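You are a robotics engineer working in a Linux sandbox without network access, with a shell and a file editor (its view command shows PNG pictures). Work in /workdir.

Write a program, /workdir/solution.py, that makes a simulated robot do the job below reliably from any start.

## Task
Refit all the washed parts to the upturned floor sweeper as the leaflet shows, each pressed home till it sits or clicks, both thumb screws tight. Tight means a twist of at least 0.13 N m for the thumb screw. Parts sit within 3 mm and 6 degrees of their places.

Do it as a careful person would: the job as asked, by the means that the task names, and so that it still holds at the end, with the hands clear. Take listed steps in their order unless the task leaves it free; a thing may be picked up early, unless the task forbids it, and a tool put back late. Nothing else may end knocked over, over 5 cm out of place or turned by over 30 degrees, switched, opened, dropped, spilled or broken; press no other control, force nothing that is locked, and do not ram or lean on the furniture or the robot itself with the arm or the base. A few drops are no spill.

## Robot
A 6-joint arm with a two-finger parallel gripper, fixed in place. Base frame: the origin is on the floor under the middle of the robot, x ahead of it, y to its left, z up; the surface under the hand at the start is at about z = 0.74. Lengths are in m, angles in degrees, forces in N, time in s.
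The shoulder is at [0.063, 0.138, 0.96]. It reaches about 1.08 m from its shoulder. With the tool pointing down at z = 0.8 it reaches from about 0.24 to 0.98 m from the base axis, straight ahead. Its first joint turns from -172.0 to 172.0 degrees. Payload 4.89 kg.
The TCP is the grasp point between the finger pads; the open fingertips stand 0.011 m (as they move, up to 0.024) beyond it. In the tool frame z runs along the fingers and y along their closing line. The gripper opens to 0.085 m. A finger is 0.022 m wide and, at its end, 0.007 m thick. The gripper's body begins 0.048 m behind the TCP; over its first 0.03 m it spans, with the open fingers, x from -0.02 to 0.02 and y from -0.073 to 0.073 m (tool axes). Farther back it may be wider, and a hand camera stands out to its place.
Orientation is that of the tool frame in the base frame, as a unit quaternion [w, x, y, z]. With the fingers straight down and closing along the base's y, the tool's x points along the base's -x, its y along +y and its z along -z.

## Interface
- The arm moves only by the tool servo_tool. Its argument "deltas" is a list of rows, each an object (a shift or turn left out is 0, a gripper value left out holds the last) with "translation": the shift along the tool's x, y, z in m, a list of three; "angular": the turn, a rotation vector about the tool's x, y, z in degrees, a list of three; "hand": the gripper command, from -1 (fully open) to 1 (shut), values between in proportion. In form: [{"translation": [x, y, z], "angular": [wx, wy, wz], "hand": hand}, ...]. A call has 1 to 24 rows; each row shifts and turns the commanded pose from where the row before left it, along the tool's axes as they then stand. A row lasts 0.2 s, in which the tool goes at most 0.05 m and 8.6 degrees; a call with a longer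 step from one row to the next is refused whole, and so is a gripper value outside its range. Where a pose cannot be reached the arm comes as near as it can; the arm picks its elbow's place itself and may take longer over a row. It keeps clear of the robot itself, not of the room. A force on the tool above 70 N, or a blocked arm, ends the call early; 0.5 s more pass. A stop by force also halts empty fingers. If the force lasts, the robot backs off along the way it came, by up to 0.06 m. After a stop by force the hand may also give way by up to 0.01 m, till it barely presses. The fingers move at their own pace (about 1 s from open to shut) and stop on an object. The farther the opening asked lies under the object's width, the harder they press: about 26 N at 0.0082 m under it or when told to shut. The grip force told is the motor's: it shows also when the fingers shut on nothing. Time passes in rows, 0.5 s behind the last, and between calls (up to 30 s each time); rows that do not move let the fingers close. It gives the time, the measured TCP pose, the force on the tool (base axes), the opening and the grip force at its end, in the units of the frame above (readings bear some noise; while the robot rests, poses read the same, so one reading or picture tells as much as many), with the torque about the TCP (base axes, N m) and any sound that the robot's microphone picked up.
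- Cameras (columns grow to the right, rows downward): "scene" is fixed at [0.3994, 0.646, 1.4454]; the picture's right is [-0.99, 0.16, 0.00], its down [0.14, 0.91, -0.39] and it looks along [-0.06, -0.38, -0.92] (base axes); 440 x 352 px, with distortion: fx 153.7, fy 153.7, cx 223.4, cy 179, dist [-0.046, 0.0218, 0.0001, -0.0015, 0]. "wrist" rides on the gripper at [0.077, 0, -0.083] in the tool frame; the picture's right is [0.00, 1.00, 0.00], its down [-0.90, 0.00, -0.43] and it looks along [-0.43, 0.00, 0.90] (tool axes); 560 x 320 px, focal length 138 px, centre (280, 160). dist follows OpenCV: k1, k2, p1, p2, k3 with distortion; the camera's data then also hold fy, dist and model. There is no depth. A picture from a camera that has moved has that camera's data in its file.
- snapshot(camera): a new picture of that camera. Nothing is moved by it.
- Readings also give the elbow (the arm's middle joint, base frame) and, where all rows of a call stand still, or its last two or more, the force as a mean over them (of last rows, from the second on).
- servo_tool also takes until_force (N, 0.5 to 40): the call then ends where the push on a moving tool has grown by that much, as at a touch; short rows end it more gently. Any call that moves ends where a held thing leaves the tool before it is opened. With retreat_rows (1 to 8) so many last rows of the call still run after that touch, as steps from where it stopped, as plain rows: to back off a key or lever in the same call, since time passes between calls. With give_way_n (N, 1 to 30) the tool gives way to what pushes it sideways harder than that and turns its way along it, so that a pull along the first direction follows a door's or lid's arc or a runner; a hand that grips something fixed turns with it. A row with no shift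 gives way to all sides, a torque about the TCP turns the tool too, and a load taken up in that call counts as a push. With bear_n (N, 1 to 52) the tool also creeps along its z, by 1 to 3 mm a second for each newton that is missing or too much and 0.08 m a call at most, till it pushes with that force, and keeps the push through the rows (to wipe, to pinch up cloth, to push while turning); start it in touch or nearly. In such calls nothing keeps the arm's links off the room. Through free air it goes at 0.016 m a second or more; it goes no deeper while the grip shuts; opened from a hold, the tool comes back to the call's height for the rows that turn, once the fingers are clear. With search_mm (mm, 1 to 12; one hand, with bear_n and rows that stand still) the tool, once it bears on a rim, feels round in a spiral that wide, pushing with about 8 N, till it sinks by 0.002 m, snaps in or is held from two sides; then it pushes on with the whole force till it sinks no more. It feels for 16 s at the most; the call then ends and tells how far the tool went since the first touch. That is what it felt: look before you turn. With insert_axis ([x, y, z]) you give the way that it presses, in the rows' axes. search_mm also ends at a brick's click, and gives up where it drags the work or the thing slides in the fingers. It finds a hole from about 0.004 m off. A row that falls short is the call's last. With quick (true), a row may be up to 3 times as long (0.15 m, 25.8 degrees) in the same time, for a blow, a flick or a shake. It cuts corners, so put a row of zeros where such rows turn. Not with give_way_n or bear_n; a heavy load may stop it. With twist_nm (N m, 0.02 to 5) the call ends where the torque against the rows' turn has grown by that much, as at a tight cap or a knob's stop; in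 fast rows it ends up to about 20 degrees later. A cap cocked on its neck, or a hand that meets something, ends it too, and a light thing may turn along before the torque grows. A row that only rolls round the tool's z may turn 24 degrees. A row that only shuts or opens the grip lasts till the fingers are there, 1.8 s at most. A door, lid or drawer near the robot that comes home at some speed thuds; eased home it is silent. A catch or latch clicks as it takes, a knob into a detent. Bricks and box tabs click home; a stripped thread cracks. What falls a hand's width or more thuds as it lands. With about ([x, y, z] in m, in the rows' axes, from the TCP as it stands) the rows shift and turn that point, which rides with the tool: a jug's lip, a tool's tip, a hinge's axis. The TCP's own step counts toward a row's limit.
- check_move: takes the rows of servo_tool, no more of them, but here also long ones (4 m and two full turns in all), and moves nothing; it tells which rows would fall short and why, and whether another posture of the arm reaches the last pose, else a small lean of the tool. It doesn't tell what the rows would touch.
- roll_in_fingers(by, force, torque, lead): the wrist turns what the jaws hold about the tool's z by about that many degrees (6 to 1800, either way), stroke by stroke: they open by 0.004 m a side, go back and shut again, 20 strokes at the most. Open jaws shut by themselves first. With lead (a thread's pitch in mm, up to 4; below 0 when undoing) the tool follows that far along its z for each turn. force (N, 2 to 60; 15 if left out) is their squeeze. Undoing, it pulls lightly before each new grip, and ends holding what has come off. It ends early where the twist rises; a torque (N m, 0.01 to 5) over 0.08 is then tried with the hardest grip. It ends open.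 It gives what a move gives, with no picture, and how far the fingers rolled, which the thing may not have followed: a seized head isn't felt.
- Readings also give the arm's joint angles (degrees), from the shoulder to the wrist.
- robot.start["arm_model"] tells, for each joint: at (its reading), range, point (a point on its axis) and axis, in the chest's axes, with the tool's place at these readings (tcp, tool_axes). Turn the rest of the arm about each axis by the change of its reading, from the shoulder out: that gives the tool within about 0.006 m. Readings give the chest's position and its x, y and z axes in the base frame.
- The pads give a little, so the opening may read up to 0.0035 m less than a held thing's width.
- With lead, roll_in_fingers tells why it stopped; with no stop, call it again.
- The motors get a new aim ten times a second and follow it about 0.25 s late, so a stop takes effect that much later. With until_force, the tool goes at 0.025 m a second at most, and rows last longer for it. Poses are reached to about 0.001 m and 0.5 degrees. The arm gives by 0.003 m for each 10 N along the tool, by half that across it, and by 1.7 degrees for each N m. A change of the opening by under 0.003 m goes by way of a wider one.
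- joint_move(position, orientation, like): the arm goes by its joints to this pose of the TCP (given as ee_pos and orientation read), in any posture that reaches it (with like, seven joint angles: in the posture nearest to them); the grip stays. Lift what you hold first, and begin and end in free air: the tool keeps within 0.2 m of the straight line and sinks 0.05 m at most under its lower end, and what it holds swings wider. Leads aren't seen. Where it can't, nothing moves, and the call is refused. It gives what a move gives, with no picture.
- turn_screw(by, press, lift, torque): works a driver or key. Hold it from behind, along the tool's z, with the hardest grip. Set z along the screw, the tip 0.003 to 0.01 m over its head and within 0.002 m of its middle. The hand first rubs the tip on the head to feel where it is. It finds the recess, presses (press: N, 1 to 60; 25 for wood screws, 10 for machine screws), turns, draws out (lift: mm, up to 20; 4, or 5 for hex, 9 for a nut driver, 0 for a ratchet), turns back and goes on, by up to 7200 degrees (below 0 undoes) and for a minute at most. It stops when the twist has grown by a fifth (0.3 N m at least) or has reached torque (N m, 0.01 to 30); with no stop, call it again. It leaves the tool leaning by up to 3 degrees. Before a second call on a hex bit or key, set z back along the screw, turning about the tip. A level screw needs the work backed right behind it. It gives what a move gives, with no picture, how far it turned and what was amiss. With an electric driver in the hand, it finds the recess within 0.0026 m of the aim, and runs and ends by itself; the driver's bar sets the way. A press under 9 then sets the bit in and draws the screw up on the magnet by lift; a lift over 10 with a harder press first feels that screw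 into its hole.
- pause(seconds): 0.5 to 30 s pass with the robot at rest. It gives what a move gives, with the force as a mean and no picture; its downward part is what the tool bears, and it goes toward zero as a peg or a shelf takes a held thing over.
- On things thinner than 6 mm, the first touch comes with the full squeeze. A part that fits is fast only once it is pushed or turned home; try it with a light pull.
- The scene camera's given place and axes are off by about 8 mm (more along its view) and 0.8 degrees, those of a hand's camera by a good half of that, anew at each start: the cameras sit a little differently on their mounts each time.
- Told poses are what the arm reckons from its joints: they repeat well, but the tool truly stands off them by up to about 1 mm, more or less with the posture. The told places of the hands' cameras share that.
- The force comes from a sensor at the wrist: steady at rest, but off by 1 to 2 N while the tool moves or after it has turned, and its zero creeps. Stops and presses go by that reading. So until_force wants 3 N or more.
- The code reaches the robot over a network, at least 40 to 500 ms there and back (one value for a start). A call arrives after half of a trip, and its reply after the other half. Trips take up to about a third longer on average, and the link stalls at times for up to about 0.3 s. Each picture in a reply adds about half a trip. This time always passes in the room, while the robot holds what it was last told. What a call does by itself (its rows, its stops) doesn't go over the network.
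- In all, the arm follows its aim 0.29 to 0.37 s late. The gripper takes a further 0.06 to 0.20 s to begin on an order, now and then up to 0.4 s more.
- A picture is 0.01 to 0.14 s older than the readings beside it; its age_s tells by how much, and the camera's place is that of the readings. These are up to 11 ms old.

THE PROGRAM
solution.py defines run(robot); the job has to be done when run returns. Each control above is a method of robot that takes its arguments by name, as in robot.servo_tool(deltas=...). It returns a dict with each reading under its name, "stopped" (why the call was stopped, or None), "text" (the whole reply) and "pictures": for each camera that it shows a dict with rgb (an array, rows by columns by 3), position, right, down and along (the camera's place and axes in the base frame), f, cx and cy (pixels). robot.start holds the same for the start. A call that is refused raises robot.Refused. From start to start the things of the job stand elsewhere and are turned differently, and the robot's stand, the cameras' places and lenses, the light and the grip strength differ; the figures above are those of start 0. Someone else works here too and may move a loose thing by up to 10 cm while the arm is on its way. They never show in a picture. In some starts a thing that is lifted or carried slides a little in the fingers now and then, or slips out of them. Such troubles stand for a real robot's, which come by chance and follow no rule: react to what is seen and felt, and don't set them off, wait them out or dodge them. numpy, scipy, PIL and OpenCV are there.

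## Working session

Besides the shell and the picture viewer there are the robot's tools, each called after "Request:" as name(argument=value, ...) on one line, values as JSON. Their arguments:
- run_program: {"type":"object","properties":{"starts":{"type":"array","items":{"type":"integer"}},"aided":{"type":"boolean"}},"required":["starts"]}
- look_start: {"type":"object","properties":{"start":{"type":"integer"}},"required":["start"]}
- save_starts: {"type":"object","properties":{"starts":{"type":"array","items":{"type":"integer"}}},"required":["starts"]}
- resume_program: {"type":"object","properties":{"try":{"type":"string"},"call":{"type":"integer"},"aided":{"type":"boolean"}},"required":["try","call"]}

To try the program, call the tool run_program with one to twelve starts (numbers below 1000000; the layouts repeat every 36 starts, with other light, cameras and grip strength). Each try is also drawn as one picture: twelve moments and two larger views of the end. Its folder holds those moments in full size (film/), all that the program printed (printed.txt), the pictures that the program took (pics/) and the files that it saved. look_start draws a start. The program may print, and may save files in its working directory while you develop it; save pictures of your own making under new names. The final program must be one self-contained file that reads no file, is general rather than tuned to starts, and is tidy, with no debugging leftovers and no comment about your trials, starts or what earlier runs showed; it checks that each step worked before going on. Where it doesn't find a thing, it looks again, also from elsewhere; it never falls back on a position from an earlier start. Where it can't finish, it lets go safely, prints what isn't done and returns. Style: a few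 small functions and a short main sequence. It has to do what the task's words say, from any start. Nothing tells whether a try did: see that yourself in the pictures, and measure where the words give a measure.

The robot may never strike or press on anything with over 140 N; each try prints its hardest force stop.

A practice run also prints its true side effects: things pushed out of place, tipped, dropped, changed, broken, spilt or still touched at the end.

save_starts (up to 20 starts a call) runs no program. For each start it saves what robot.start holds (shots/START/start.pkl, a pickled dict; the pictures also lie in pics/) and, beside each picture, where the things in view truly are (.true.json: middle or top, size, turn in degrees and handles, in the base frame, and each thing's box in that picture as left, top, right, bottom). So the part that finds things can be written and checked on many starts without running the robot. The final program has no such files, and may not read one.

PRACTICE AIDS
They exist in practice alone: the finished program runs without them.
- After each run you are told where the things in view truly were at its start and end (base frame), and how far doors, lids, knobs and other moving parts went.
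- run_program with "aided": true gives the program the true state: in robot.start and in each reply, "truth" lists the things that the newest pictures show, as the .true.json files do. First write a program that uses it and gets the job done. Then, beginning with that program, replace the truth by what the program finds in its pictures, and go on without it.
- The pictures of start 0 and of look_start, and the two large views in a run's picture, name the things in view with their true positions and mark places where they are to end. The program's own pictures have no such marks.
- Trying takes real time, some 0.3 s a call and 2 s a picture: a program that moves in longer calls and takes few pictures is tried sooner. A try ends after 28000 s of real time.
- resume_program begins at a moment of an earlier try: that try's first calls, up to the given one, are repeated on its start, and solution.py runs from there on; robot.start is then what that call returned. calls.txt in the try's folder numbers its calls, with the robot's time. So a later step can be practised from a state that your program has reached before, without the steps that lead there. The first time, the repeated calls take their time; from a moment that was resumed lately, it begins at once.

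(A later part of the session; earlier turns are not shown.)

Request:
run_program(starts=[82,84,85,86,87,88,89,91], aided=true)

```text
start 82: the program ran to its end; ended at 3239 s after 1245 calls; force stops 0; side effects: sweeper cup on the floor; picture: runs/026_start82/film.png
truly, at the start (base frame, m): floor sweeper body middle [0.551, 0.395, 0.776], turned -46.0 degrees; roller bearing middle [0.254, 0.734, 0.754], turned -178.0 degrees; roller bearing middle [0.415, 0.736, 0.754], turned -69.0 degrees; brush roller middle [0.305, 0.56, 0.762], turned -45.0 degrees; battery pack middle [0.494, 0.804, 0.758], turned -165.0 degrees; battery cover middle [0.47, 0.597, 0.747], turned -133.0 degrees; pleated filter middle [0.801, 0.171, 0.757], turned 31.0 degrees; pleated filter middle [0.298, 0.678, 0.757], turned -23.0 degrees; wheel unit middle [0.908, 0.349, 0.769], turned 45.0 degrees; corner brush middle [0.342, 0.778, 0.751], turned -164.0 degrees; thumb screw middle [0.444, 0.674, 0.756], turned 66.0 degrees; wheel unit middle [0.815, 0.377, 0.769], turned -60.0 degrees; corner brush middle [1.022, 0.321, 0.751], turned 65.0 degrees; thumb screw middle [0.313, 0.417, 0.756], turned 118.0 degrees; roller guard middle [0.689, 0.13, 0.753], turned -45.0 degrees; wiper strip middle [0.863, 0.056, 0.753], turned 121.0 degrees
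truly, at the end (base frame, m): floor sweeper body middle [0.514, 0.383, 0.776], turned -43.0 degrees; brush roller middle [0.526, 0.395, 0.79], turned 137.0 degrees; battery cover middle [0.472, 0.339, 0.809], turned 137.0 degrees; pleated filter middle [0.298, 0.678, 0.757], turned -23.0 degrees; wheel unit middle [0.612, 0.315, 0.804], turned 137.0 degrees; corner brush middle [0.387, 0.361, 0.813], turned 77.0 degrees; thumb screw middle [0.519, 0.294, 0.813], turned 118.0 degrees; wheel unit middle [0.439, 0.475, 0.804], turned -43.0 degrees; corner brush middle [0.499, 0.243, 0.813], turned -44.0 degrees; thumb screw middle [0.425, 0.381, 0.813], turned 153.0 degrees; roller guard middle [0.525, 0.395, 0.808], turned -43.0 degrees; wiper strip middle [0.563, 0.434, 0.805], turned 133.0 degrees; front caster middle [0.432, 0.294, 0.811], turned -43.0 degrees; roller holder middle [0.293, 0.548, 0.753], turned -45.0 degrees; leaflet middle [0.795, 0.649, 0.873], turned -51.0 degrees
FAILED the wiper could not be fitted
FAILED no cup is to be seen

start 84: the program ran to its end; ended at 1811 s after 637 calls; force stops 0; side effects: none; picture: runs/026_start84/film.png
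truly, at the start (base frame, m): floor sweeper body middle [0.467, 0.451, 0.776], turned -47.0 degrees; roller bearing middle [0.353, 0.651, 0.754], turned -80.0 degrees; roller bearing middle [0.42, 0.697, 0.754], turned 160.0 degrees; brush roller middle [0.039, 0.645, 0.757], turned -47.0 degrees; battery pack middle [0.427, 0.925, 0.758], turned -104.0 degrees; battery cover middle [0.25, 0.65, 0.747], turned -46.0 degrees; pleated filter middle [0.727, 0.192, 0.757], turned -168.0 degrees; pleated filter middle [0.177, 0.837, 0.757], turned 56.0 degrees; wheel unit middle [0.961, 0.335, 0.769], turned -132.0 degrees; corner brush middle [0.3, 0.777, 0.751], turned -18.0 degrees; thumb screw middle [0.311, 0.686, 0.756], turned 29.0 degrees; wheel unit middle [0.78, 0.419, 0.769], turned 143.0 degrees; corner brush middle [0.834, 0.34, 0.751], turned 161.0 degrees; thumb screw middle [0.171, 0.491, 0.756], turned -151.0 degrees; roller guard middle [0.588, 0.149, 0.753], turned -40.0 degrees; wiper strip middle [0.713, 0.061, 0.753], turned 63.0 degrees
truly, at the end (base frame, m): floor sweeper body middle [0.466, 0.45, 0.776], turned -45.0 degrees; brush roller middle [0.477, 0.461, 0.79], turned 134.0 degrees; battery cover middle [0.421, 0.407, 0.809], turned 135.0 degrees; wheel unit middle [0.56, 0.377, 0.804], turned 135.0 degrees; corner brush middle [0.326, 0.43, 0.813], turned -45.0 degrees; thumb screw middle [0.467, 0.361, 0.813], turned 13.0 degrees; wheel unit middle [0.394, 0.545, 0.804], turned 135.0 degrees; corner brush middle [0.448, 0.322, 0.813], turned -167.0 degrees; thumb screw middle [0.377, 0.452, 0.813], turned -118.0 degrees; roller guard middle [0.477, 0.461, 0.807], turned -45.0 degrees; wiper strip middle [0.511, 0.494, 0.807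], turned -45.0 degrees; front caster middle [0.38, 0.365, 0.811], turned -45.0 degrees; dust cup middle [0.538, 0.522, 0.792], turned 135.0 degrees; dust cup lid middle [0.538, 0.522, 0.817], turned -45.0 degrees; leaflet middle [0.638, 0.732, 0.873], turned -45.0 degrees; roller holder middle [0.186, 0.583, 0.753], turned -45.0 degrees

start 85: the program ran to its end; ended at 1618 s after 568 calls; force stops 0; side effects: none; picture: runs/026_start85/film.png
truly, at the start (base frame, m): floor sweeper body middle [0.324, 0.393, 0.776], turned 46.0 degrees; roller bearing middle [0.292, 0.662, 0.754], turned -61.0 degrees; roller bearing middle [0.231, 0.664, 0.754], turned 79.0 degrees; brush roller middle [0.082, 0.555, 0.762], turned -47.0 degrees; battery pack middle [0.241, 0.773, 0.758], turned 121.0 degrees; battery cover middle [0.169, 0.583, 0.747], turned -42.0 degrees; pleated filter middle [0.713, 0.089, 0.757], turned -110.0 degrees; pleated filter middle [0.026, 0.758, 0.757], turned 147.0 degrees; wheel unit middle [0.664, 0.394, 0.769], turned -23.0 degrees; corner brush middle [0.109, 0.717, 0.751], turned -22.0 degrees; thumb screw middle [0.261, 0.905, 0.756], turned 132.0 degrees; wheel unit middle [0.526, 0.279, 0.769], turned -100.0 degrees; corner brush middle [0.717, 0.21, 0.751], turned -134.0 degrees; roller guard middle [0.501, 0.114, 0.753], turned -40.0 degrees; wiper strip middle [0.505, 0.208, 0.753], turned -45.0 degrees; front caster middle [0.136, 0.828, 0.761], turned 61.0 degrees
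truly, at the end (base frame, m): floor sweeper body middle [0.322, 0.395, 0.776], turned 46.0 degrees; brush roller middle [0.309, 0.407, 0.79], turned -134.0 degrees; battery cover middle [0.367, 0.353, 0.809], turned -134.0 degrees; wheel unit middle [0.393, 0.491, 0.804], turned -135.0 degrees; corner brush middle [0.449, 0.38, 0.813], turned -74.0 degrees; thumb screw middle [0.411, 0.398, 0.813], turned 91.0 degrees; wheel unit middle [0.228, 0.322, 0.804], turned 46.0 degrees; corner brush middle [0.332, 0.259, 0.813], turned -74.0 degrees; thumb screw middle [0.321, 0.306, 0.813], turned 17.0 degrees; roller guard middle [0.31, 0.407, 0.807], turned 46.0 degrees; wiper strip middle [0.277, 0.439, 0.807], turned 46.0 degrees; front caster middle [0.408, 0.311, 0.811], turned -134.0 degrees; dust cup middle [0.249, 0.467, 0.792], turned 46.0 degrees; dust cup lid middle [0.248, 0.467, 0.818], turned -134.0 degrees; roller holder middle [0.07, 0.543, 0.753], turned -47.0 degrees; leaflet middle [0.556, 0.652, 0.873], turned -42.0 degrees

start 86: the program ran to its end; ended at 2851 s after 956 calls; force stops 0; side effects: none; picture: runs/026_start86/film.png
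truly, at the start (base frame, m): floor sweeper body middle [0.466, 0.381, 0.776], turned -45.0 degrees; roller bearing middle [0.293, 0.607, 0.754], turned 179.0 degrees; roller bearing middle [0.367, 0.895, 0.754], turned -53.0 degrees; brush roller middle [0.19, 0.506, 0.762], turned -49.0 degrees; battery pack middle [0.419, 0.762, 0.758], turned -11.0 degrees; battery cover middle [0.265, 0.542, 0.747], turned -41.0 degrees; pleated filter middle [0.705, -0.052, 0.757], turned 23.0 degrees; pleated filter middle [0.098, 0.718, 0.757], turned 44.0 degrees; wheel unit middle [0.766, 0.203, 0.769], turned -28.0 degrees; corner brush middle [0.372, 0.659, 0.751], turned 53.0 degrees; thumb screw middle [0.142, 0.673, 0.756], turned -177.0 degrees; wheel unit middle [0.689, 0.298, 0.769], turned -44.0 degrees; corner brush middle [0.933, 0.162, 0.751], turned 163.0 degrees; thumb screw middle [0.279, 0.315, 0.756], turned 54.0 degrees; roller guard middle [0.586, 0.121, 0.753], turned -52.0 degrees; wiper strip middle [0.824, 0.328, 0.753], turned -26.0 degrees
truly, at the end (base frame, m): floor sweeper body middle [0.465, 0.38, 0.776], turned -46.0 degrees; brush roller middle [0.478, 0.391, 0.79], turned 133.0 degrees; battery cover middle [0.421, 0.337, 0.809], turned 134.0 degrees; pleated filter middle [0.705, -0.052, 0.757], turned 23.0 degrees; pleated filter middle [0.098, 0.718, 0.757], turned 44.0 degrees; wheel unit middle [0.558, 0.307, 0.804], turned -46.0 degrees; corner brush middle [0.337, 0.366, 0.813], turned 75.0 degrees; thumb screw middle [0.465, 0.291, 0.813], turned -51.0 degrees; wheel unit middle [0.395, 0.476, 0.804], turned -47.0 degrees; corner brush middle [0.445, 0.253, 0.813], turned -166.0 degrees; thumb screw middle [0.376, 0.383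, 0.813], turned 162.0 degrees; roller guard middle [0.476, 0.392, 0.807], turned -46.0 degrees; wiper strip middle [0.51, 0.424, 0.807], turned -46.0 degrees; front caster middle [0.378, 0.296, 0.811], turned 134.0 degrees; dust cup middle [0.538, 0.451, 0.792], turned -46.0 degrees; dust cup lid middle [0.826, 0.058, 0.746], turned -177.0 degrees
FAILED the cup could not be fitted

start 87: the program ran to its end; ended at 1446 s after 543 calls; force stops 0; side effects: none; picture: runs/026_start87/film.png
truly, at the start (base frame, m): floor sweeper body middle [0.472, 0.347, 0.776], turned 130.0 degrees; roller bearing middle [0.403, 0.76, 0.754], turned 154.0 degrees; roller bearing middle [0.352, 0.687, 0.754], turned 101.0 degrees; brush roller middle [0.199, 0.525, 0.762], turned -45.0 degrees; battery pack middle [0.255, 0.684, 0.758], turned -5.0 degrees; battery cover middle [0.337, 0.583, 0.747], turned 139.0 degrees; pleated filter middle [0.7, 0.171, 0.757], turned -35.0 degrees; pleated filter middle [0.395, 0.637, 0.757], turned -43.0 degrees; wheel unit middle [0.77, 0.351, 0.769], turned -41.0 degrees; corner brush middle [0.342, 0.8, 0.751], turned -94.0 degrees; wheel unit middle [0.88, 0.47, 0.769], turned -55.0 degrees; corner brush middle [0.792, 0.008, 0.751], turned 34.0 degrees; roller guard middle [0.602, 0.047, 0.753], turned 122.0 degrees; wiper strip middle [0.668, 0.273, 0.753], turned 44.0 degrees; front caster middle [0.208, 0.8, 0.761], turned 131.0 degrees; dust cup middle [0.854, 0.255, 0.762], turned -64.0 degrees
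truly, at the end (base frame, m): floor sweeper body middle [0.473, 0.347, 0.776], turned 130.0 degrees; brush roller middle [0.461, 0.337, 0.79], turned 130.0 degrees; battery cover middle [0.52, 0.388, 0.809], turned -50.0 degrees; wheel unit middle [0.537, 0.247, 0.804], turned -50.0 degrees; thumb screw middle [0.561, 0.338, 0.813], turned -175.0 degrees; wheel unit middle [0.384, 0.427, 0.804], turned -50.0 degrees; corner brush middle [0.609, 0.345, 0.813], turned 10.0 degrees; thumb screw middle [0.478, 0.436, 0.813], turned 118.0 degrees; roller guard middle [0.46, 0.337, 0.807], turned 130.0 degrees; wiper strip middle [0.425, 0.306, 0.807], turned -50.0 degrees; front caster middle [0.565, 0.425, 0.811], turned 131.0 degrees; dust cup middle [0.395, 0.281, 0.792], turned -50.0 degrees; dust cup lid middle [0.395, 0.281, 0.817], turned -50.0 degrees; leaflet middle [0.623, 0.634, 0.873], turned -49.0 degrees; roller holder middle [0.188, 0.513, 0.753], turned -45.0 degrees

start 88: the program ran to its end; ended at 2823 s after 1051 calls; force stops 0; side effects: none; picture: runs/026_start88/film.png
truly, at the start (base frame, m): floor sweeper body middle [0.555, 0.003, 0.776], turned -87.0 degrees; roller bearing middle [0.705, 0.199, 0.754], turned 122.0 degrees; roller bearing middle [0.441, 0.435, 0.754], turned -71.0 degrees; brush roller middle [0.556, 0.219, 0.76], turned 176.0 degrees; battery pack middle [0.865, 0.356, 0.758], turned 3.0 degrees; battery cover middle [0.721, 0.283, 0.747], turned 180.0 degrees; pleated filter middle [0.816, -0.455, 0.757], turned -87.0 degrees; pleated filter middle [0.656, 0.443, 0.757], turned 173.0 degrees; wheel unit middle [0.657, -0.214, 0.769], turned 25.0 degrees; corner brush middle [0.595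, 0.308, 0.751], turned -85.0 degrees; thumb screw middle [0.548, 0.376, 0.756], turned -56.0 degrees; wheel unit middle [0.683, -0.3, 0.769], turned -105.0 degrees; corner brush middle [0.632, -0.412, 0.751], turned -85.0 degrees; thumb screw middle [0.529, 0.291, 0.756], turned 145.0 degrees; roller guard middle [0.43, -0.329, 0.753], turned -91.0 degrees; wiper strip middle [0.502, -0.271, 0.753], turned -80.0 degrees
truly, at the end (base frame, m): floor sweeper body middle [0.556, 0.009, 0.776], turned -87.0 degrees; roller bearing middle [0.793, 0.186, 0.75], turned 92.0 degrees; roller bearing middle [0.568, 0.089, 0.786], turned 93.0 degrees; brush roller middle [0.558, 0.228, 0.76], turned 178.0 degrees; battery cover middle [0.495, 0.006, 0.809], turned 93.0 degrees; wheel unit middle [0.566, 0.128, 0.804], turned 93.0 degrees; corner brush middle [0.449, 0.093, 0.813], turned 153.0 degrees; thumb screw middle [0.491, 0.07, 0.813], turned 18.0 degrees; wheel unit middle [0.579, -0.108, 0.804], turned -87.0 degrees; corner brush middle [0.448, -0.081, 0.813], turned -88.0 degrees; thumb screw middle [0.498, -0.058, 0.813], turned -176.0 degrees; roller guard middle [0.43, -0.329, 0.753], turned -91.0 degrees; wiper strip middle [0.619, 0.012, 0.808], turned -87.0 degrees; front caster middle [0.436, 0.003, 0.811], turned -87.0 degrees; dust cup middle [0.658, 0.014, 0.792], turned -87.0 degrees; dust cup lid middle [0.658, 0.014, 0.817], turned 93.0 degrees
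FAILED the bearing could not be fitted

start 89: the program ran to its end; ended at 1373 s after 531 calls; force stops 0; side effects: none; picture: runs/026_start89/film.png
truly, at the start (base frame, m): floor sweeper body middle [0.42, 0.411, 0.776], turned -47.0 degrees; roller bearing middle [0.223, 0.824, 0.754], turned 163.0 degrees; roller bearing middle [0.05, 0.708, 0.754], turned 77.0 degrees; brush roller middle [0.164, 0.56, 0.762], turned -45.0 degrees; battery pack middle [0.321, 0.699, 0.758], turned 50.0 degrees; battery cover middle [0.24, 0.6, 0.747], turned -45.0 degrees; pleated filter middle [0.722, 0.187, 0.757], turned 35.0 degrees; pleated filter middle [0.321, 0.83, 0.757], turned -99.0 degrees; wheel unit middle [0.71, 0.091, 0.769], turned 136.0 degrees; corner brush middle [0.239, 0.723, 0.751], turned 123.0 degrees; thumb screw middle [0.322, 0.607, 0.756], turned 164.0 degrees; wheel unit middle [0.76, 0.469, 0.769], turned 120.0 degrees; corner brush middle [0.883, 0.129, 0.751], turned -107.0 degrees; thumb screw middle [0.107, 0.502, 0.756], turned -119.0 degrees; roller guard middle [0.554, 0.147, 0.753], turned -44.0 degrees; wiper strip middle [0.701, 0.366, 0.753], turned -35.0 degrees
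truly, at the end (base frame, m): floor sweeper body middle [0.419, 0.412, 0.776], turned -47.0 degrees; brush roller middle [0.432, 0.423, 0.79], turned 132.0 degrees; battery cover middle [0.374, 0.371, 0.809], turned 133.0 degrees; wheel unit middle [0.351, 0.51, 0.804], turned 133.0 degrees; corner brush middle [0.291, 0.4, 0.813], turned 75.0 degrees; thumb screw middle [0.417, 0.323, 0.813], turned -136.0 degrees; wheel unit middle [0.511, 0.336, 0.804], turned 133.0 degrees; corner brush middle [0.393, 0.274, 0.813], turned -47.0 degrees; thumb screw middle [0.33, 0.417, 0.813], turned -82.0 degrees; roller guard middle [0.431, 0.423, 0.807], turned -47.0 degrees; wiper strip middle [0.465, 0.455, 0.808], turned -47.0 degrees; front caster middle [0.33, 0.33, 0.811], turned -47.0 degrees; dust cup middle [0.494, 0.481, 0.792], turned 133.0 degrees; dust cup lid middle [0.494, 0.481, 0.817], turned 132.0 degrees; leaflet middle [0.573, 0.704, 0.873], turned -43.0 degrees; roller holder middle [0.152, 0.548, 0.753], turned -46.0 degrees

start 91: the program ran to its end; ended at 3680 s after 1255 calls; force stops 0; side effects: none; picture: runs/026_start91/film.png
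truly, at the start (base frame, m): floor sweeper body middle [0.359, 0.485, 0.776], turned -47.0 degrees; roller bearing middle [0.277, 0.889, 0.754], turned 169.0 degrees; roller bearing middle [0.285, 0.766, 0.754], turned -159.0 degrees; brush roller middle [0.092, 0.603, 0.762], turned -44.0 degrees; battery pack middle [0.16, 0.912, 0.758], turned -116.0 degrees; battery cover middle [0.131, 0.661, 0.747], turned -45.0 degrees; pleated filter middle [0.859, 0.392, 0.757], turned 85.0 degrees; pleated filter middle [0.057, 0.829, 0.757], turned -49.0 degrees; wheel unit middle [0.613, 0.403, 0.769], turned -93.0 degrees; corner brush middle [-0.031, 0.761, 0.751], turned -102.0 degrees; thumb screw middle [0.204, 0.704, 0.756], turned -161.0 degrees; wheel unit middle [0.752, 0.437, 0.769], turned -8.0 degrees; corner brush middle [0.791, 0.291, 0.751], turned -159.0 degrees; thumb screw middle [0.225, 0.649, 0.756], turned -59.0 degrees; roller guard middle [0.51, 0.141, 0.753], turned -48.0 degrees; wiper strip middle [0.528, 0.26, 0.753], turned -45.0 degrees
truly, at the end (base frame, m): floor sweeper body middle [0.358, 0.486, 0.776], turned -47.0 degrees; roller bearing middle [0.425, 0.439, 0.786], turned 133.0 degrees; roller bearing middle [0.316, 0.555, 0.786], turned -47.0 degrees; brush roller middle [0.37, 0.497, 0.79], turned -47.0 degrees; battery cover middle [0.314, 0.443, 0.809], turned -47.0 degrees; wheel unit middle [0.29, 0.583, 0.804], turned 132.0 degrees; corner brush middle [0.222, 0.481, 0.813], turned -168.0 degrees; thumb screw middle [0.357, 0.397, 0.813], turned -152.0 degrees; wheel unit middle [0.451, 0.41, 0.804], turned -47.0 degrees; corner brush middle [0.345, 0.35, 0.813], turned 74.0 degrees; thumb screw middle [0.269, 0.49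, 0.813], turned 61.0 degrees; roller guard middle [0.395, 0.255, 0.753], turned 31.0 degrees; wiper strip middle [0.405, 0.529, 0.807], turned 133.0 degrees; front caster middle [0.27, 0.403, 0.811], turned 133.0 degrees; dust cup middle [0.433, 0.555, 0.792], turned -47.0 degrees; dust cup lid middle [0.433, 0.555, 0.817], turned -47.0 degrees
FAILED the guard could not be fitted
```

```bash
cd /workdir && ls && wc -l src/* && cat build.sh && tail -5 dev/log.py && ls runs | tail -30
```

```text
build.sh
dev
ev
lg
pics
py
runs
shots
show
sm
solution.py
src
start0
tmp
trb
two
   30 src/00_head.py
  146 src/10_geometry.py
  110 src/20_models.py
  166 src/30_vision.py
  158 src/35_find.py
  112 src/40_arm.py
  267 src/50_bench.py
  151 src/60_handle.py
  284 src/70_steps.py
 1424 total
#!/bin/bash
# usage: build.sh [extra dev files]
cd /workdir; python3 - "$@" <<'P'
import glob,sys
open('solution.py','w').write('\n\n\n'.join(open(f).read().strip('\n') for f in sorted(glob.glob('src/*.py'))+sys.argv[1:])+'\n')
P
python3 -c "import ast;ast.parse(open('/workdir/solution.py').read())"
    for spin in (13,100):
        b.look_from(*b.sweeper[:2,3],170,spin)
        for t in b.arm.robot.truth or []: ts[(t['name'],tuple(np.round(t['centre'],2)))]=t
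    pickle.dump(list(ts.values()),open('final.pkl','wb'))
QUICK=True; DROP=0.15
021_start62
021_start63
021_start64
021_start65
021_start66
021_start67
021_start68
022_start51
023_start51
024_start65
024_start66
024_start72
024_start73
024_start74
024_start75
024_start76
024_start77
024_start78
024_start79
024_start80
024_start81
025_start73
026_start82
026_start84
026_start85
026_start86
026_start87
026_start88
026_start89
026_start91
```

```bash
cd /workdir && cat src/00_head.py src/10_geometry.py src/20_models.py
```

```text
"""Refit the washed parts to the upturned floor sweeper, in the leaflet's order.

Lengths are in mm, angles in degrees, forces in N; poses are 4 x 4 matrices in the base frame.
"""
from collections import namedtuple
from contextlib import suppress
from functools import lru_cache
from itertools import product, takewhile

import cv2
import numpy as np
from scipy.optimize import least_squares
from scipy.spatial import ConvexHull, cKDTree
from scipy.spatial.transform import Rotation

FAR = 1e6
SIDES = (-1, 1)
TABLE_Z = 740.0
PLATE = 62.0  # height of the sweeper's upturned plate over the table
RAMPS = {  # each colour from shade to full light
    'wood': [(14, 9, 4), (40, 30, 17), (110, 87, 59), (200, 165, 120), (205, 185, 155)],
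    'steel': [(0, 0, 0), (62, 60, 60), (72, 68, 62), (252, 248, 244)],
    'red': [(30, 1, 0), (90, 11, 7), (160, 46, 40), (220, 72, 66), (246, 126, 117)],
    'orange': [(30, 7, 2), (110, 45, 15), (205, 113, 48), (248, 152, 70)],
    'yellow': [(38, 23, 1), (110, 77, 13), (205, 175, 72), (250, 222, 96)],
    'green': [(5, 18, 2), (29, 69, 22), (57, 109, 52), (108, 202, 109)],
    'teal': [(2, 16, 16), (23, 67, 66), (50, 110, 110), (80, 190, 190), (170, 230, 230)],
    'blue': [(3, 6, 18), (14, 33, 68), (50, 92, 165), (126, 160, 215)],
}
COLOURS = list(RAMPS) + ['black', 'white']  # the dark and the light end of steel
# ---------------------------------------------------------------- poses

def pose(x=0.0, y=0.0, z=0.0, rx=0.0, ry=0.0, rz=0.0):
    """A 4 x 4 pose from a shift (mm) and a rotation vector (degrees)."""
    T = np.eye(4)
    T[:3, :3] = cv2.Rodrigues(np.radians([rx, ry, rz], dtype=float))[0]
    T[:3, 3] = x, y, z
    return T


def inv(T):
    return np.linalg.inv(T)


def apply(T, points):
    return np.asarray(points, float) @ T[:3, :3].T + T[:3, 3]


def shifted(T, x=0.0, y=0.0, z=0.0):
    return pose(x, y, z) @ T


def swing(a, b):
    """The rotation vector of the least turn from direction a to direction b."""
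    axis = np.cross(a, b)
    return unit(axis) * np.degrees(np.arctan2(norm(axis), np.dot(a, b)))


def turn_of(T):
    return Rotation.from_matrix(T[:3, :3]).as_rotvec(degrees=True)


def yaw_of(T):
    return np.degrees(np.arctan2(T[1, 0], T[0, 0]))


def wrap(angle, period=360.0):
    return (angle + period / 2) % period - period / 2


def norm(v):
    return np.linalg.norm(v, axis=-1)


def unit(v):
    return v / np.maximum(norm(v), 1e-12)[..., None]


# ---------------------------------------------------------------- shapes

def prism(outline, lo, hi, colour, axis=2):
    """A convex outline drawn out along an axis: (near face, far face, colour)."""
    ends = [np.insert(np.array(outline, float), axis, at, axis=1) for at in (lo, hi)]
    return ends[0], ends[1], colour


def box(w, d, lo, hi, colour, x=0.0, y=0.0):
    return prism([(x + i * w / 2, y + j * d / 2) for i, j in ((1, 1), (-1, 1), (-1, -1), (1, -1))], lo, hi, colour)


def block(w, d, lo, hi, cut, colour):
    """A box with its upright edges cut off."""
    half = [(w / 2, cut - d / 2), (w / 2, d / 2 - cut), (w / 2 - cut, d / 2), (cut - w / 2, d / 2)]
    return prism(half + [(-x, -y) for x, y in half], lo, hi, colour)


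def arc(radius, a=0.0, b=0.0, half=False):
    t = np.linspace(0, np.pi, 13) if half else np.linspace(0, 2 * np.pi, 24 if radius < 50 else 96, endpoint=False)
    return np.c_[a + radius * np.cos(t), b + radius * np.sin(t)]


def moved(T, solid):
    return apply(T, solid[0]), apply(T, solid[1]), solid[2]


class Shape:
    """A union of coloured prisms, with points spread along the edges of all but the first `blunt` ones."""

    def __init__(self, *solids, spacing=2.0, most=99, blunt=0, holed=False):
        self.prisms, self.holed = solids, holed
        self.solids = [np.vstack(s[:2]) for s in solids]
        self.corners = np.vstack(self.solids)
        self.colours = np.array([COLOURS.index(s[2]) for s in solids])
        self.middle = np.average([s.mean(0) for s in self.solids], 0, [ConvexHull(s).volume for s in self.solids])
        self.radius, self.reach = norm(self.corners).max(), norm(self.corners - self.middle).max()
        planes, self.first, edges = [], [], []
        for near, far, _ in solids:
            up = unit(far[0] - near[0])
            sides = unit(np.cross(np.roll(near, -1, 0) - near, up))
            sides *= np.sign(sides[0] @ (near[0] - near.mean(0)))
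            self.first.append(len(planes))
            planes += [(*n, n @ p) for n, p in [(-up, near[0]), (up, far[0]), *zip(sides, near)]]
            for i, side in enumerate(sides):
                j = (i + 1) % len(sides)
                for a, b, other in ((near[i], near[j], -up), (far[i], far[j], up), (near[i], far[i], sides[i - 1])):
                    count = min(max(1, int(norm(b - a) / spacing) - 1), most) * (len(self.first) > blunt)
                    edges += [(a + (b - a) * (k + 1) / (count + 1), unit(b - a), side, other) for k in range(count)]
        self.planes = np.array(planes)
        self.points, self.tangents, self.face_a, self.face_b = np.array(edges).transpose(1, 0, 2)

    def cast(self, T, rays):
        """Depth, colour and face at which camera rays meet the shape, whose pose before the camera is T."""
        normals = self.planes[:, :3] @ T[:3, :3].T
        slope = rays @ normals.T + 1e-12
        depth = (self.planes[:, 3] + normals @ T[:3, 3]) / slope
        enter = np.maximum.reduceat(np.where(slope < 0, depth, 0), self.first, axis=1)
        leave = np.minimum.reduceat(np.where(slope > 0, depth, FAR), self.first, axis=1)
        hit = np.where(enter < leave, enter, FAR)
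        nearest = hit.min(1)
        faces = self.planes[(depth == nearest[:, None]).argmax(1), :3]
        return nearest, np.where(nearest < FAR, self.colours[hit.argmin(1)], -1), faces

    def screen(self, T, rays):
        """The depth beyond which the shape hides things; the black of a holed shape hides nothing."""
        depth, colours, _ = self.cast(T, rays)
        return np.where(self.holed & (colours == COLOURS.index('black')), FAR, depth)

    def distance(self, T, points):
        """A lower bound for each point's distance from the shape at pose T; below 0 inside."""
        over = apply(inv(T), points) @ self.planes[:, :3].T - self.planes[:, 3]
        return np.maximum.reduceat(over, self.first, axis=-1).min(-1)

    def settled(self, T, floor):
        """The pose in which the shape comes to rest on a level floor when it is let go at T."""
        faces, down = ConvexHull(self.corners - self.middle).equations, -T[2, :3]
        for _ in range(4):
            down = faces[(faces[:, :3] @ down / faces[:, 3]).argmin(), :3]
        centre = apply(T, self.middle)
        T = pose(*centre, *swing(T[:3, :3] @ down, (0, 0, -1))) @ pose(*-centre) @ T
        return shifted(T, z=floor - apply(T, self.corners)[:, 2].min())


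def tip_depth(opening):
    """How far the fingertips stand beyond the TCP at this opening."""
    return np.sqrt(57.15 ** 2 - (opening / 2 - 5.4) ** 2) - 32.8


@lru_cache(maxsize=None)
def hand_shape(opening):
    tip, half = tip_depth(opening), opening / 2
    finger = [(half, tip), (half + 7, tip), (half + 15, tip - 17), (half + 15, tip - 38), (half, tip - 38)]
    knuckle = [(half, tip - 17), (half + 15, tip - 17), (half + 35, tip - 38), (half, tip - 44)]
    link = [(half + 35, tip - 38), (75, -70), (0, -70), (half - 2, tip - 44)]
    return Shape(box(76, 150, -90, -46, 'black'), *[
        prism([(s * y, z) for y, z in outline], -width / 2, width / 2, 'black', 0)
        for s in SIDES for outline, width in ((finger, 22), (knuckle, 27), (link, 40))], spacing=6.0)
# ---------------------------------------------------------------- the things of the job

POCKETS = [  # width, length, x, y, depth
    (111, 51, 0, 102, 32), (119, 13, 0, 63, 9), (178, 60, 0, 16, 18), (32, 76, 118, 16, 28), (32, 76, -118, 16, 28),
    (69, 38, 0, -62, 25), (31, 31, 0, -121, 14), (6, 6, 64, -62, 20), (6, 6, -64, -62, 20)]
WELLS = [(136, 44, 0, 16, 40), (17, 29, 79.5, 16, 30), (17, 29, -79.5, 16, 30)]
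SWEEPER = Shape(prism(arc(147.8), -PLATE, 0, 'white'),
                *[box(w, d, 0, 0.01, 'black', x, y) for w, d, x, y, _ in POCKETS], spacing=3.0, holed=True)
BODY = Shape(prism(arc(150), -PLATE, 0, 'white'), *[box(6, 6, 0, 10, 'white', s * 84, -106) for s in SIDES], spacing=FAR)
HOLLOWS = Shape(*[box(w, d, -depth, 500, 'black', x, y) for w, d, x, y, depth in POCKETS + WELLS], spacing=FAR)
WRIST = Shape(box(70, 50, -110, -68, 'black', x=63), prism(arc(44)[::2], -190, -90, 'black'), spacing=8.0)  # with its camera
SHEET = pose(z=5, rx=60)  # the sheet in the frame of the leaflet's stand
LEAFLET = Shape(moved(SHEET, box(420, 300, -2, 0, 'white', y=150)), box(420, 193, 0, 4, 'white', y=94.5),
                prism([(2, 4), (120, 208), (170, 4)], -130, 130, 'white', 0), spacing=6.0)
LEAFLET_PICTURES = [(u, v, 31) for u in (-161, -80, 0, 81, 161) for v in (128, 216)] + [
    (-161, 43, 31), (-40, 49, 40), (120, 45, 34)]

SHAPES = {
    'bearing': Shape(box(16, 28, 0, 14, 'yellow'), *[
        prism([(s * 14, 14), (s * 14, 28), (s * 7.5, 28), (s * 4.5, 24), (s * 4.5, 14)], -8, 8, 'yellow', 0)
        for s in SIDES], spacing=1.5),
    'roller': Shape(prism(arc(15.6), -62, 62, 'orange', 0), *[solid for s in SIDES for solid in (
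        prism(arc(17), s * 62, s * 66, 'orange', 0), prism(arc(4)[::3], s * 66, s * 86, 'steel', 0))], most=7),
    'guard': Shape(*[solid for s in SIDES for solid in (
        box(192, 14.5, 8, 12, 'black', y=s * 28.75), box(27, 43, 8, 12, 'black', x=s * 82.5),
        box(177, 8, 0, 8, 'black', y=s * 25.5), box(19.5, 43, 0, 8, 'black', x=s * 78.75),
        box(12, 24, 12, 26, 'orange', x=s * 82))], spacing=3.0),
    'wiper': Shape(box(118, 12, 0, 9, 'white'), box(114, 4, 9, 26, 'white')),
    'cup': Shape(box(3, 44, 3, 30, 'teal'), box(104, 44, 0, 3, 'wood'), *[solid for s in SIDES for solid in (
        box(110, 3, 0, 44, 'teal', y=s * 23.5), box(3, 44, 0, 44, 'teal', x=s * 53.5))], spacing=3.0),
    'battery': Shape(block(68, 37, 0, 37, 2.5, 'green'), box(56, 26, 37, 37.01, 'white')),
    'filter': Shape(box(48.6, 42, 0, 19, 'yellow'), box(42.6, 36, 19, 19.01, 'white'), box(12, 18, 19.01, 35, 'yellow')),
    'lid': Shape(box(110, 50, 5, 13, 'teal'), box(103, 43, 0, 5, 'teal')),
    'cover': Shape(box(76, 45, 0, 15, 'black'), *[solid for s in SIDES for solid in (
        box(36, 22, 0, 4, 'black', x=s * 56), prism(arc(4, s * 64), 4, 4.01, 'wood'))]),
    'screw': Shape(prism(arc(11.9), 20, 32, 'red'), prism(arc(6.5)[::2], 13, 20, 'red'), prism(arc(2.5)[::3], 0, 13, 'steel')),
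    'caster': Shape(block(30, 30, 0, 25, 1.6, 'white'), prism(arc(12.2, 0, 30), -7, 7, 'black', 0),
                    prism(arc(7.4, 0, 30), -7.2, 7.2, 'white', 0), spacing=1.5),
    'wheel': Shape(box(31, 75, 0, 30, 'blue'), prism(arc(28, 0, 30, True), -9, 9, 'black', 0),
                   prism(arc(18.4, 0, 30, True), -9.2, 9.2, 'white', 0)),
    'brush': Shape(prism(arc(11), 0, 16, 'green'), *[
        moved(pose(rz=a) @ pose(z=7.3, ry=-22), solid) for a in (30, 150, 270) for solid in (
            box(12, 4, -2, 2, 'green', x=15), prism([(21, -1.8), (37, -3.5), (37, 3.5), (21, 1.8)], -0.6, 0.6, 'black'))],
        prism(arc(3.6)[::2], -0.01, 0, 'black')),
    'tray': Shape(box(200, 88, 0, 20, 'white'), box(172, 46, 20, 20.01, 'wood', y=19.5), spacing=3.0),
}
SURE = {'brush': 0.5, 'filter': 0.55, 'screw': 0.55, 'cup': 0.6, 'wiper': 0.75}  # scores from which a find counts, where that isn't 0.7
IN_TRAY = {'roller': 5.3, 'screw': 4, 'tray': 0}  # how high things lie in the roller's tray, where that isn't its top

PINCHES = {  # where the pads take each kind of part, the best first: sideways offset, height, turn about z, width
    'bearing': [(3.5, 24.5, 0, 28), (-3.5, 24.5, 0, 28), (0, 14, 0, 28), (0, 10, 90, 16)],
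    'roller': [(0, 1, 0, 34)],
    'guard': [(0, 11.5, 0, 72), (40, 11.5, 0, 72), (-40, 11.5, 0, 72)],
    'wiper': [(0, 19, 0, 4), (0, 6, 0, 12)],
    'cup': [(0, 38, 0, 50), (0, 22, 0, 50), (0, 10, 0, 50)],
    'battery': [(0, 30, 0, 37), (0, 30, 90, 68), (0, 18, 0, 37), (0, 18, 90, 68)],
    'filter': [(0, 28, 90, 12), (0, 28, 0, 18)] + [(by, 12, *across) for by in (0, -17, 17) for across in ((0, 42), (90, 48.6))],
    'lid': [(0, 10, 0, 50), (0, 0.5, 0, 50)],
    'cover': [(0, 8, 0, 45), (0, 11.5, 90, 76), (0, 2.5, 0, 45)],
    'screw': [(0, 26.5, turn + 7.5, 24) for turn in range(0, 180, 15)],
    'caster': [(0, 20, 90, 30), (0, 20, 0, 30)],
    'wheel': [(0, 25, 90, 31), (0, 24, 0, 75)],
    'brush': [(7.7, 9, turn, 23.5) for turn in (30, 150, 270)],
}
TURNS = {'screw': 15, 'brush': 120}  # the turn after which a part looks the same, where that isn't 180
FLAT = ('lid', 'cover')
CLICKING = ('guard', 'wiper', 'cup', 'lid', 'caster', 'wheel', 'brush')

# A step gives the part's place on the plate; the heights over that place at which the part first meets the sweeper (entry)
# and is safely guided (inside); and how high (top) and where along its length (presses) it is pressed.
Step = namedtuple('Step', 'kind place entry inside top presses')
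STEPS = [  # in the leaflet's order
    *[Step('bearing', (s * 79.5, 16, -30), 30, 8, 28.3, [-s * 3.5]) for s in SIDES],
    Step('roller', (0, 16, -12), 29, 9, 16.6, [0]),
    Step('guard', (0, 16, -8), 8, 5, 26, [-82, 82]),
    Step('wiper', (0, 63, -8), 8, 5, 26, [0]),
    Step('cup', (0, 102, -32), 32, 26, 30, [0]),
    Step('battery', (0, -62, -26), 26, 20, 37, [0]),
    *[Step('filter', (s * 26.6, 102, -28), 40, 15, 35, [0]) for s in SIDES],
    Step('lid', (0, 102, 8), 5, 2.8, 13.3, [0]),
    Step('cover', (0, -62, 0), 11, 6, 15, [0]),
    *[Step('screw', (s * 64, -62, -9), 13, 7.3, 32, [0]) for s in SIDES],
    Step('caster', (0, -121, -12), 12, 8, 42.8, [0]),
    *[Step('wheel', (s * 118, 16, -28), 28, 22, 59, [0]) for s in SIDES],
    *[Step('brush', (s * 84, -106, 0), 10, 6, 16.2, [0]) for s in SIDES]]


@lru_cache(maxsize=None)
def attitudes(kind, by_hand=False):
    """The ways in which a part can rest on a floor, upright first, with its middle over the origin.

    By hand it can also be stood on end or, if it's flat, on an edge from which it tips onto its foot.
    """
    shape, ways = SHAPES[kind], {}
    tips = [0] if kind in ('roller', 'tray') else (0, 180, 90, 60, 125)
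    poses = [shape.settled(pose(rx=tip) @ pose(rz=turn), 0) for tip, turn in product(tips, (0, 90, 180))]
    if by_hand and kind in FLAT:
        poses = [T for T in poses if abs(T[2, 2]) > 0.9] + [pose(ry=s * 68) @ pose(rz=-PINCHES[kind][0][2]) for s in SIDES]
    for T in poses:
        heights = apply(T, shape.corners)[:, 2]
        if np.ptp(heights) < (160 if by_hand else 21 + 1.5 * shape.corners[:, 2].max()):
            ways.setdefault((round(4 * T[2, 2]), round(np.ptp(heights))), shifted(T, *-apply(T, shape.middle)[:2], -heights.min()))
    return list(ways.values())


@lru_cache(maxsize=1)
def assembly(count):
    """The sweeper as it looks after so many steps. Its rounded rim gives no sharp edge."""
    parts = [moved(pose(*step.place), solid) for step in STEPS[:count] for solid in SHAPES[step.kind].prisms]
    return Shape(*SWEEPER.prisms, *parts, spacing=3.0, most=16, blunt=1)
```

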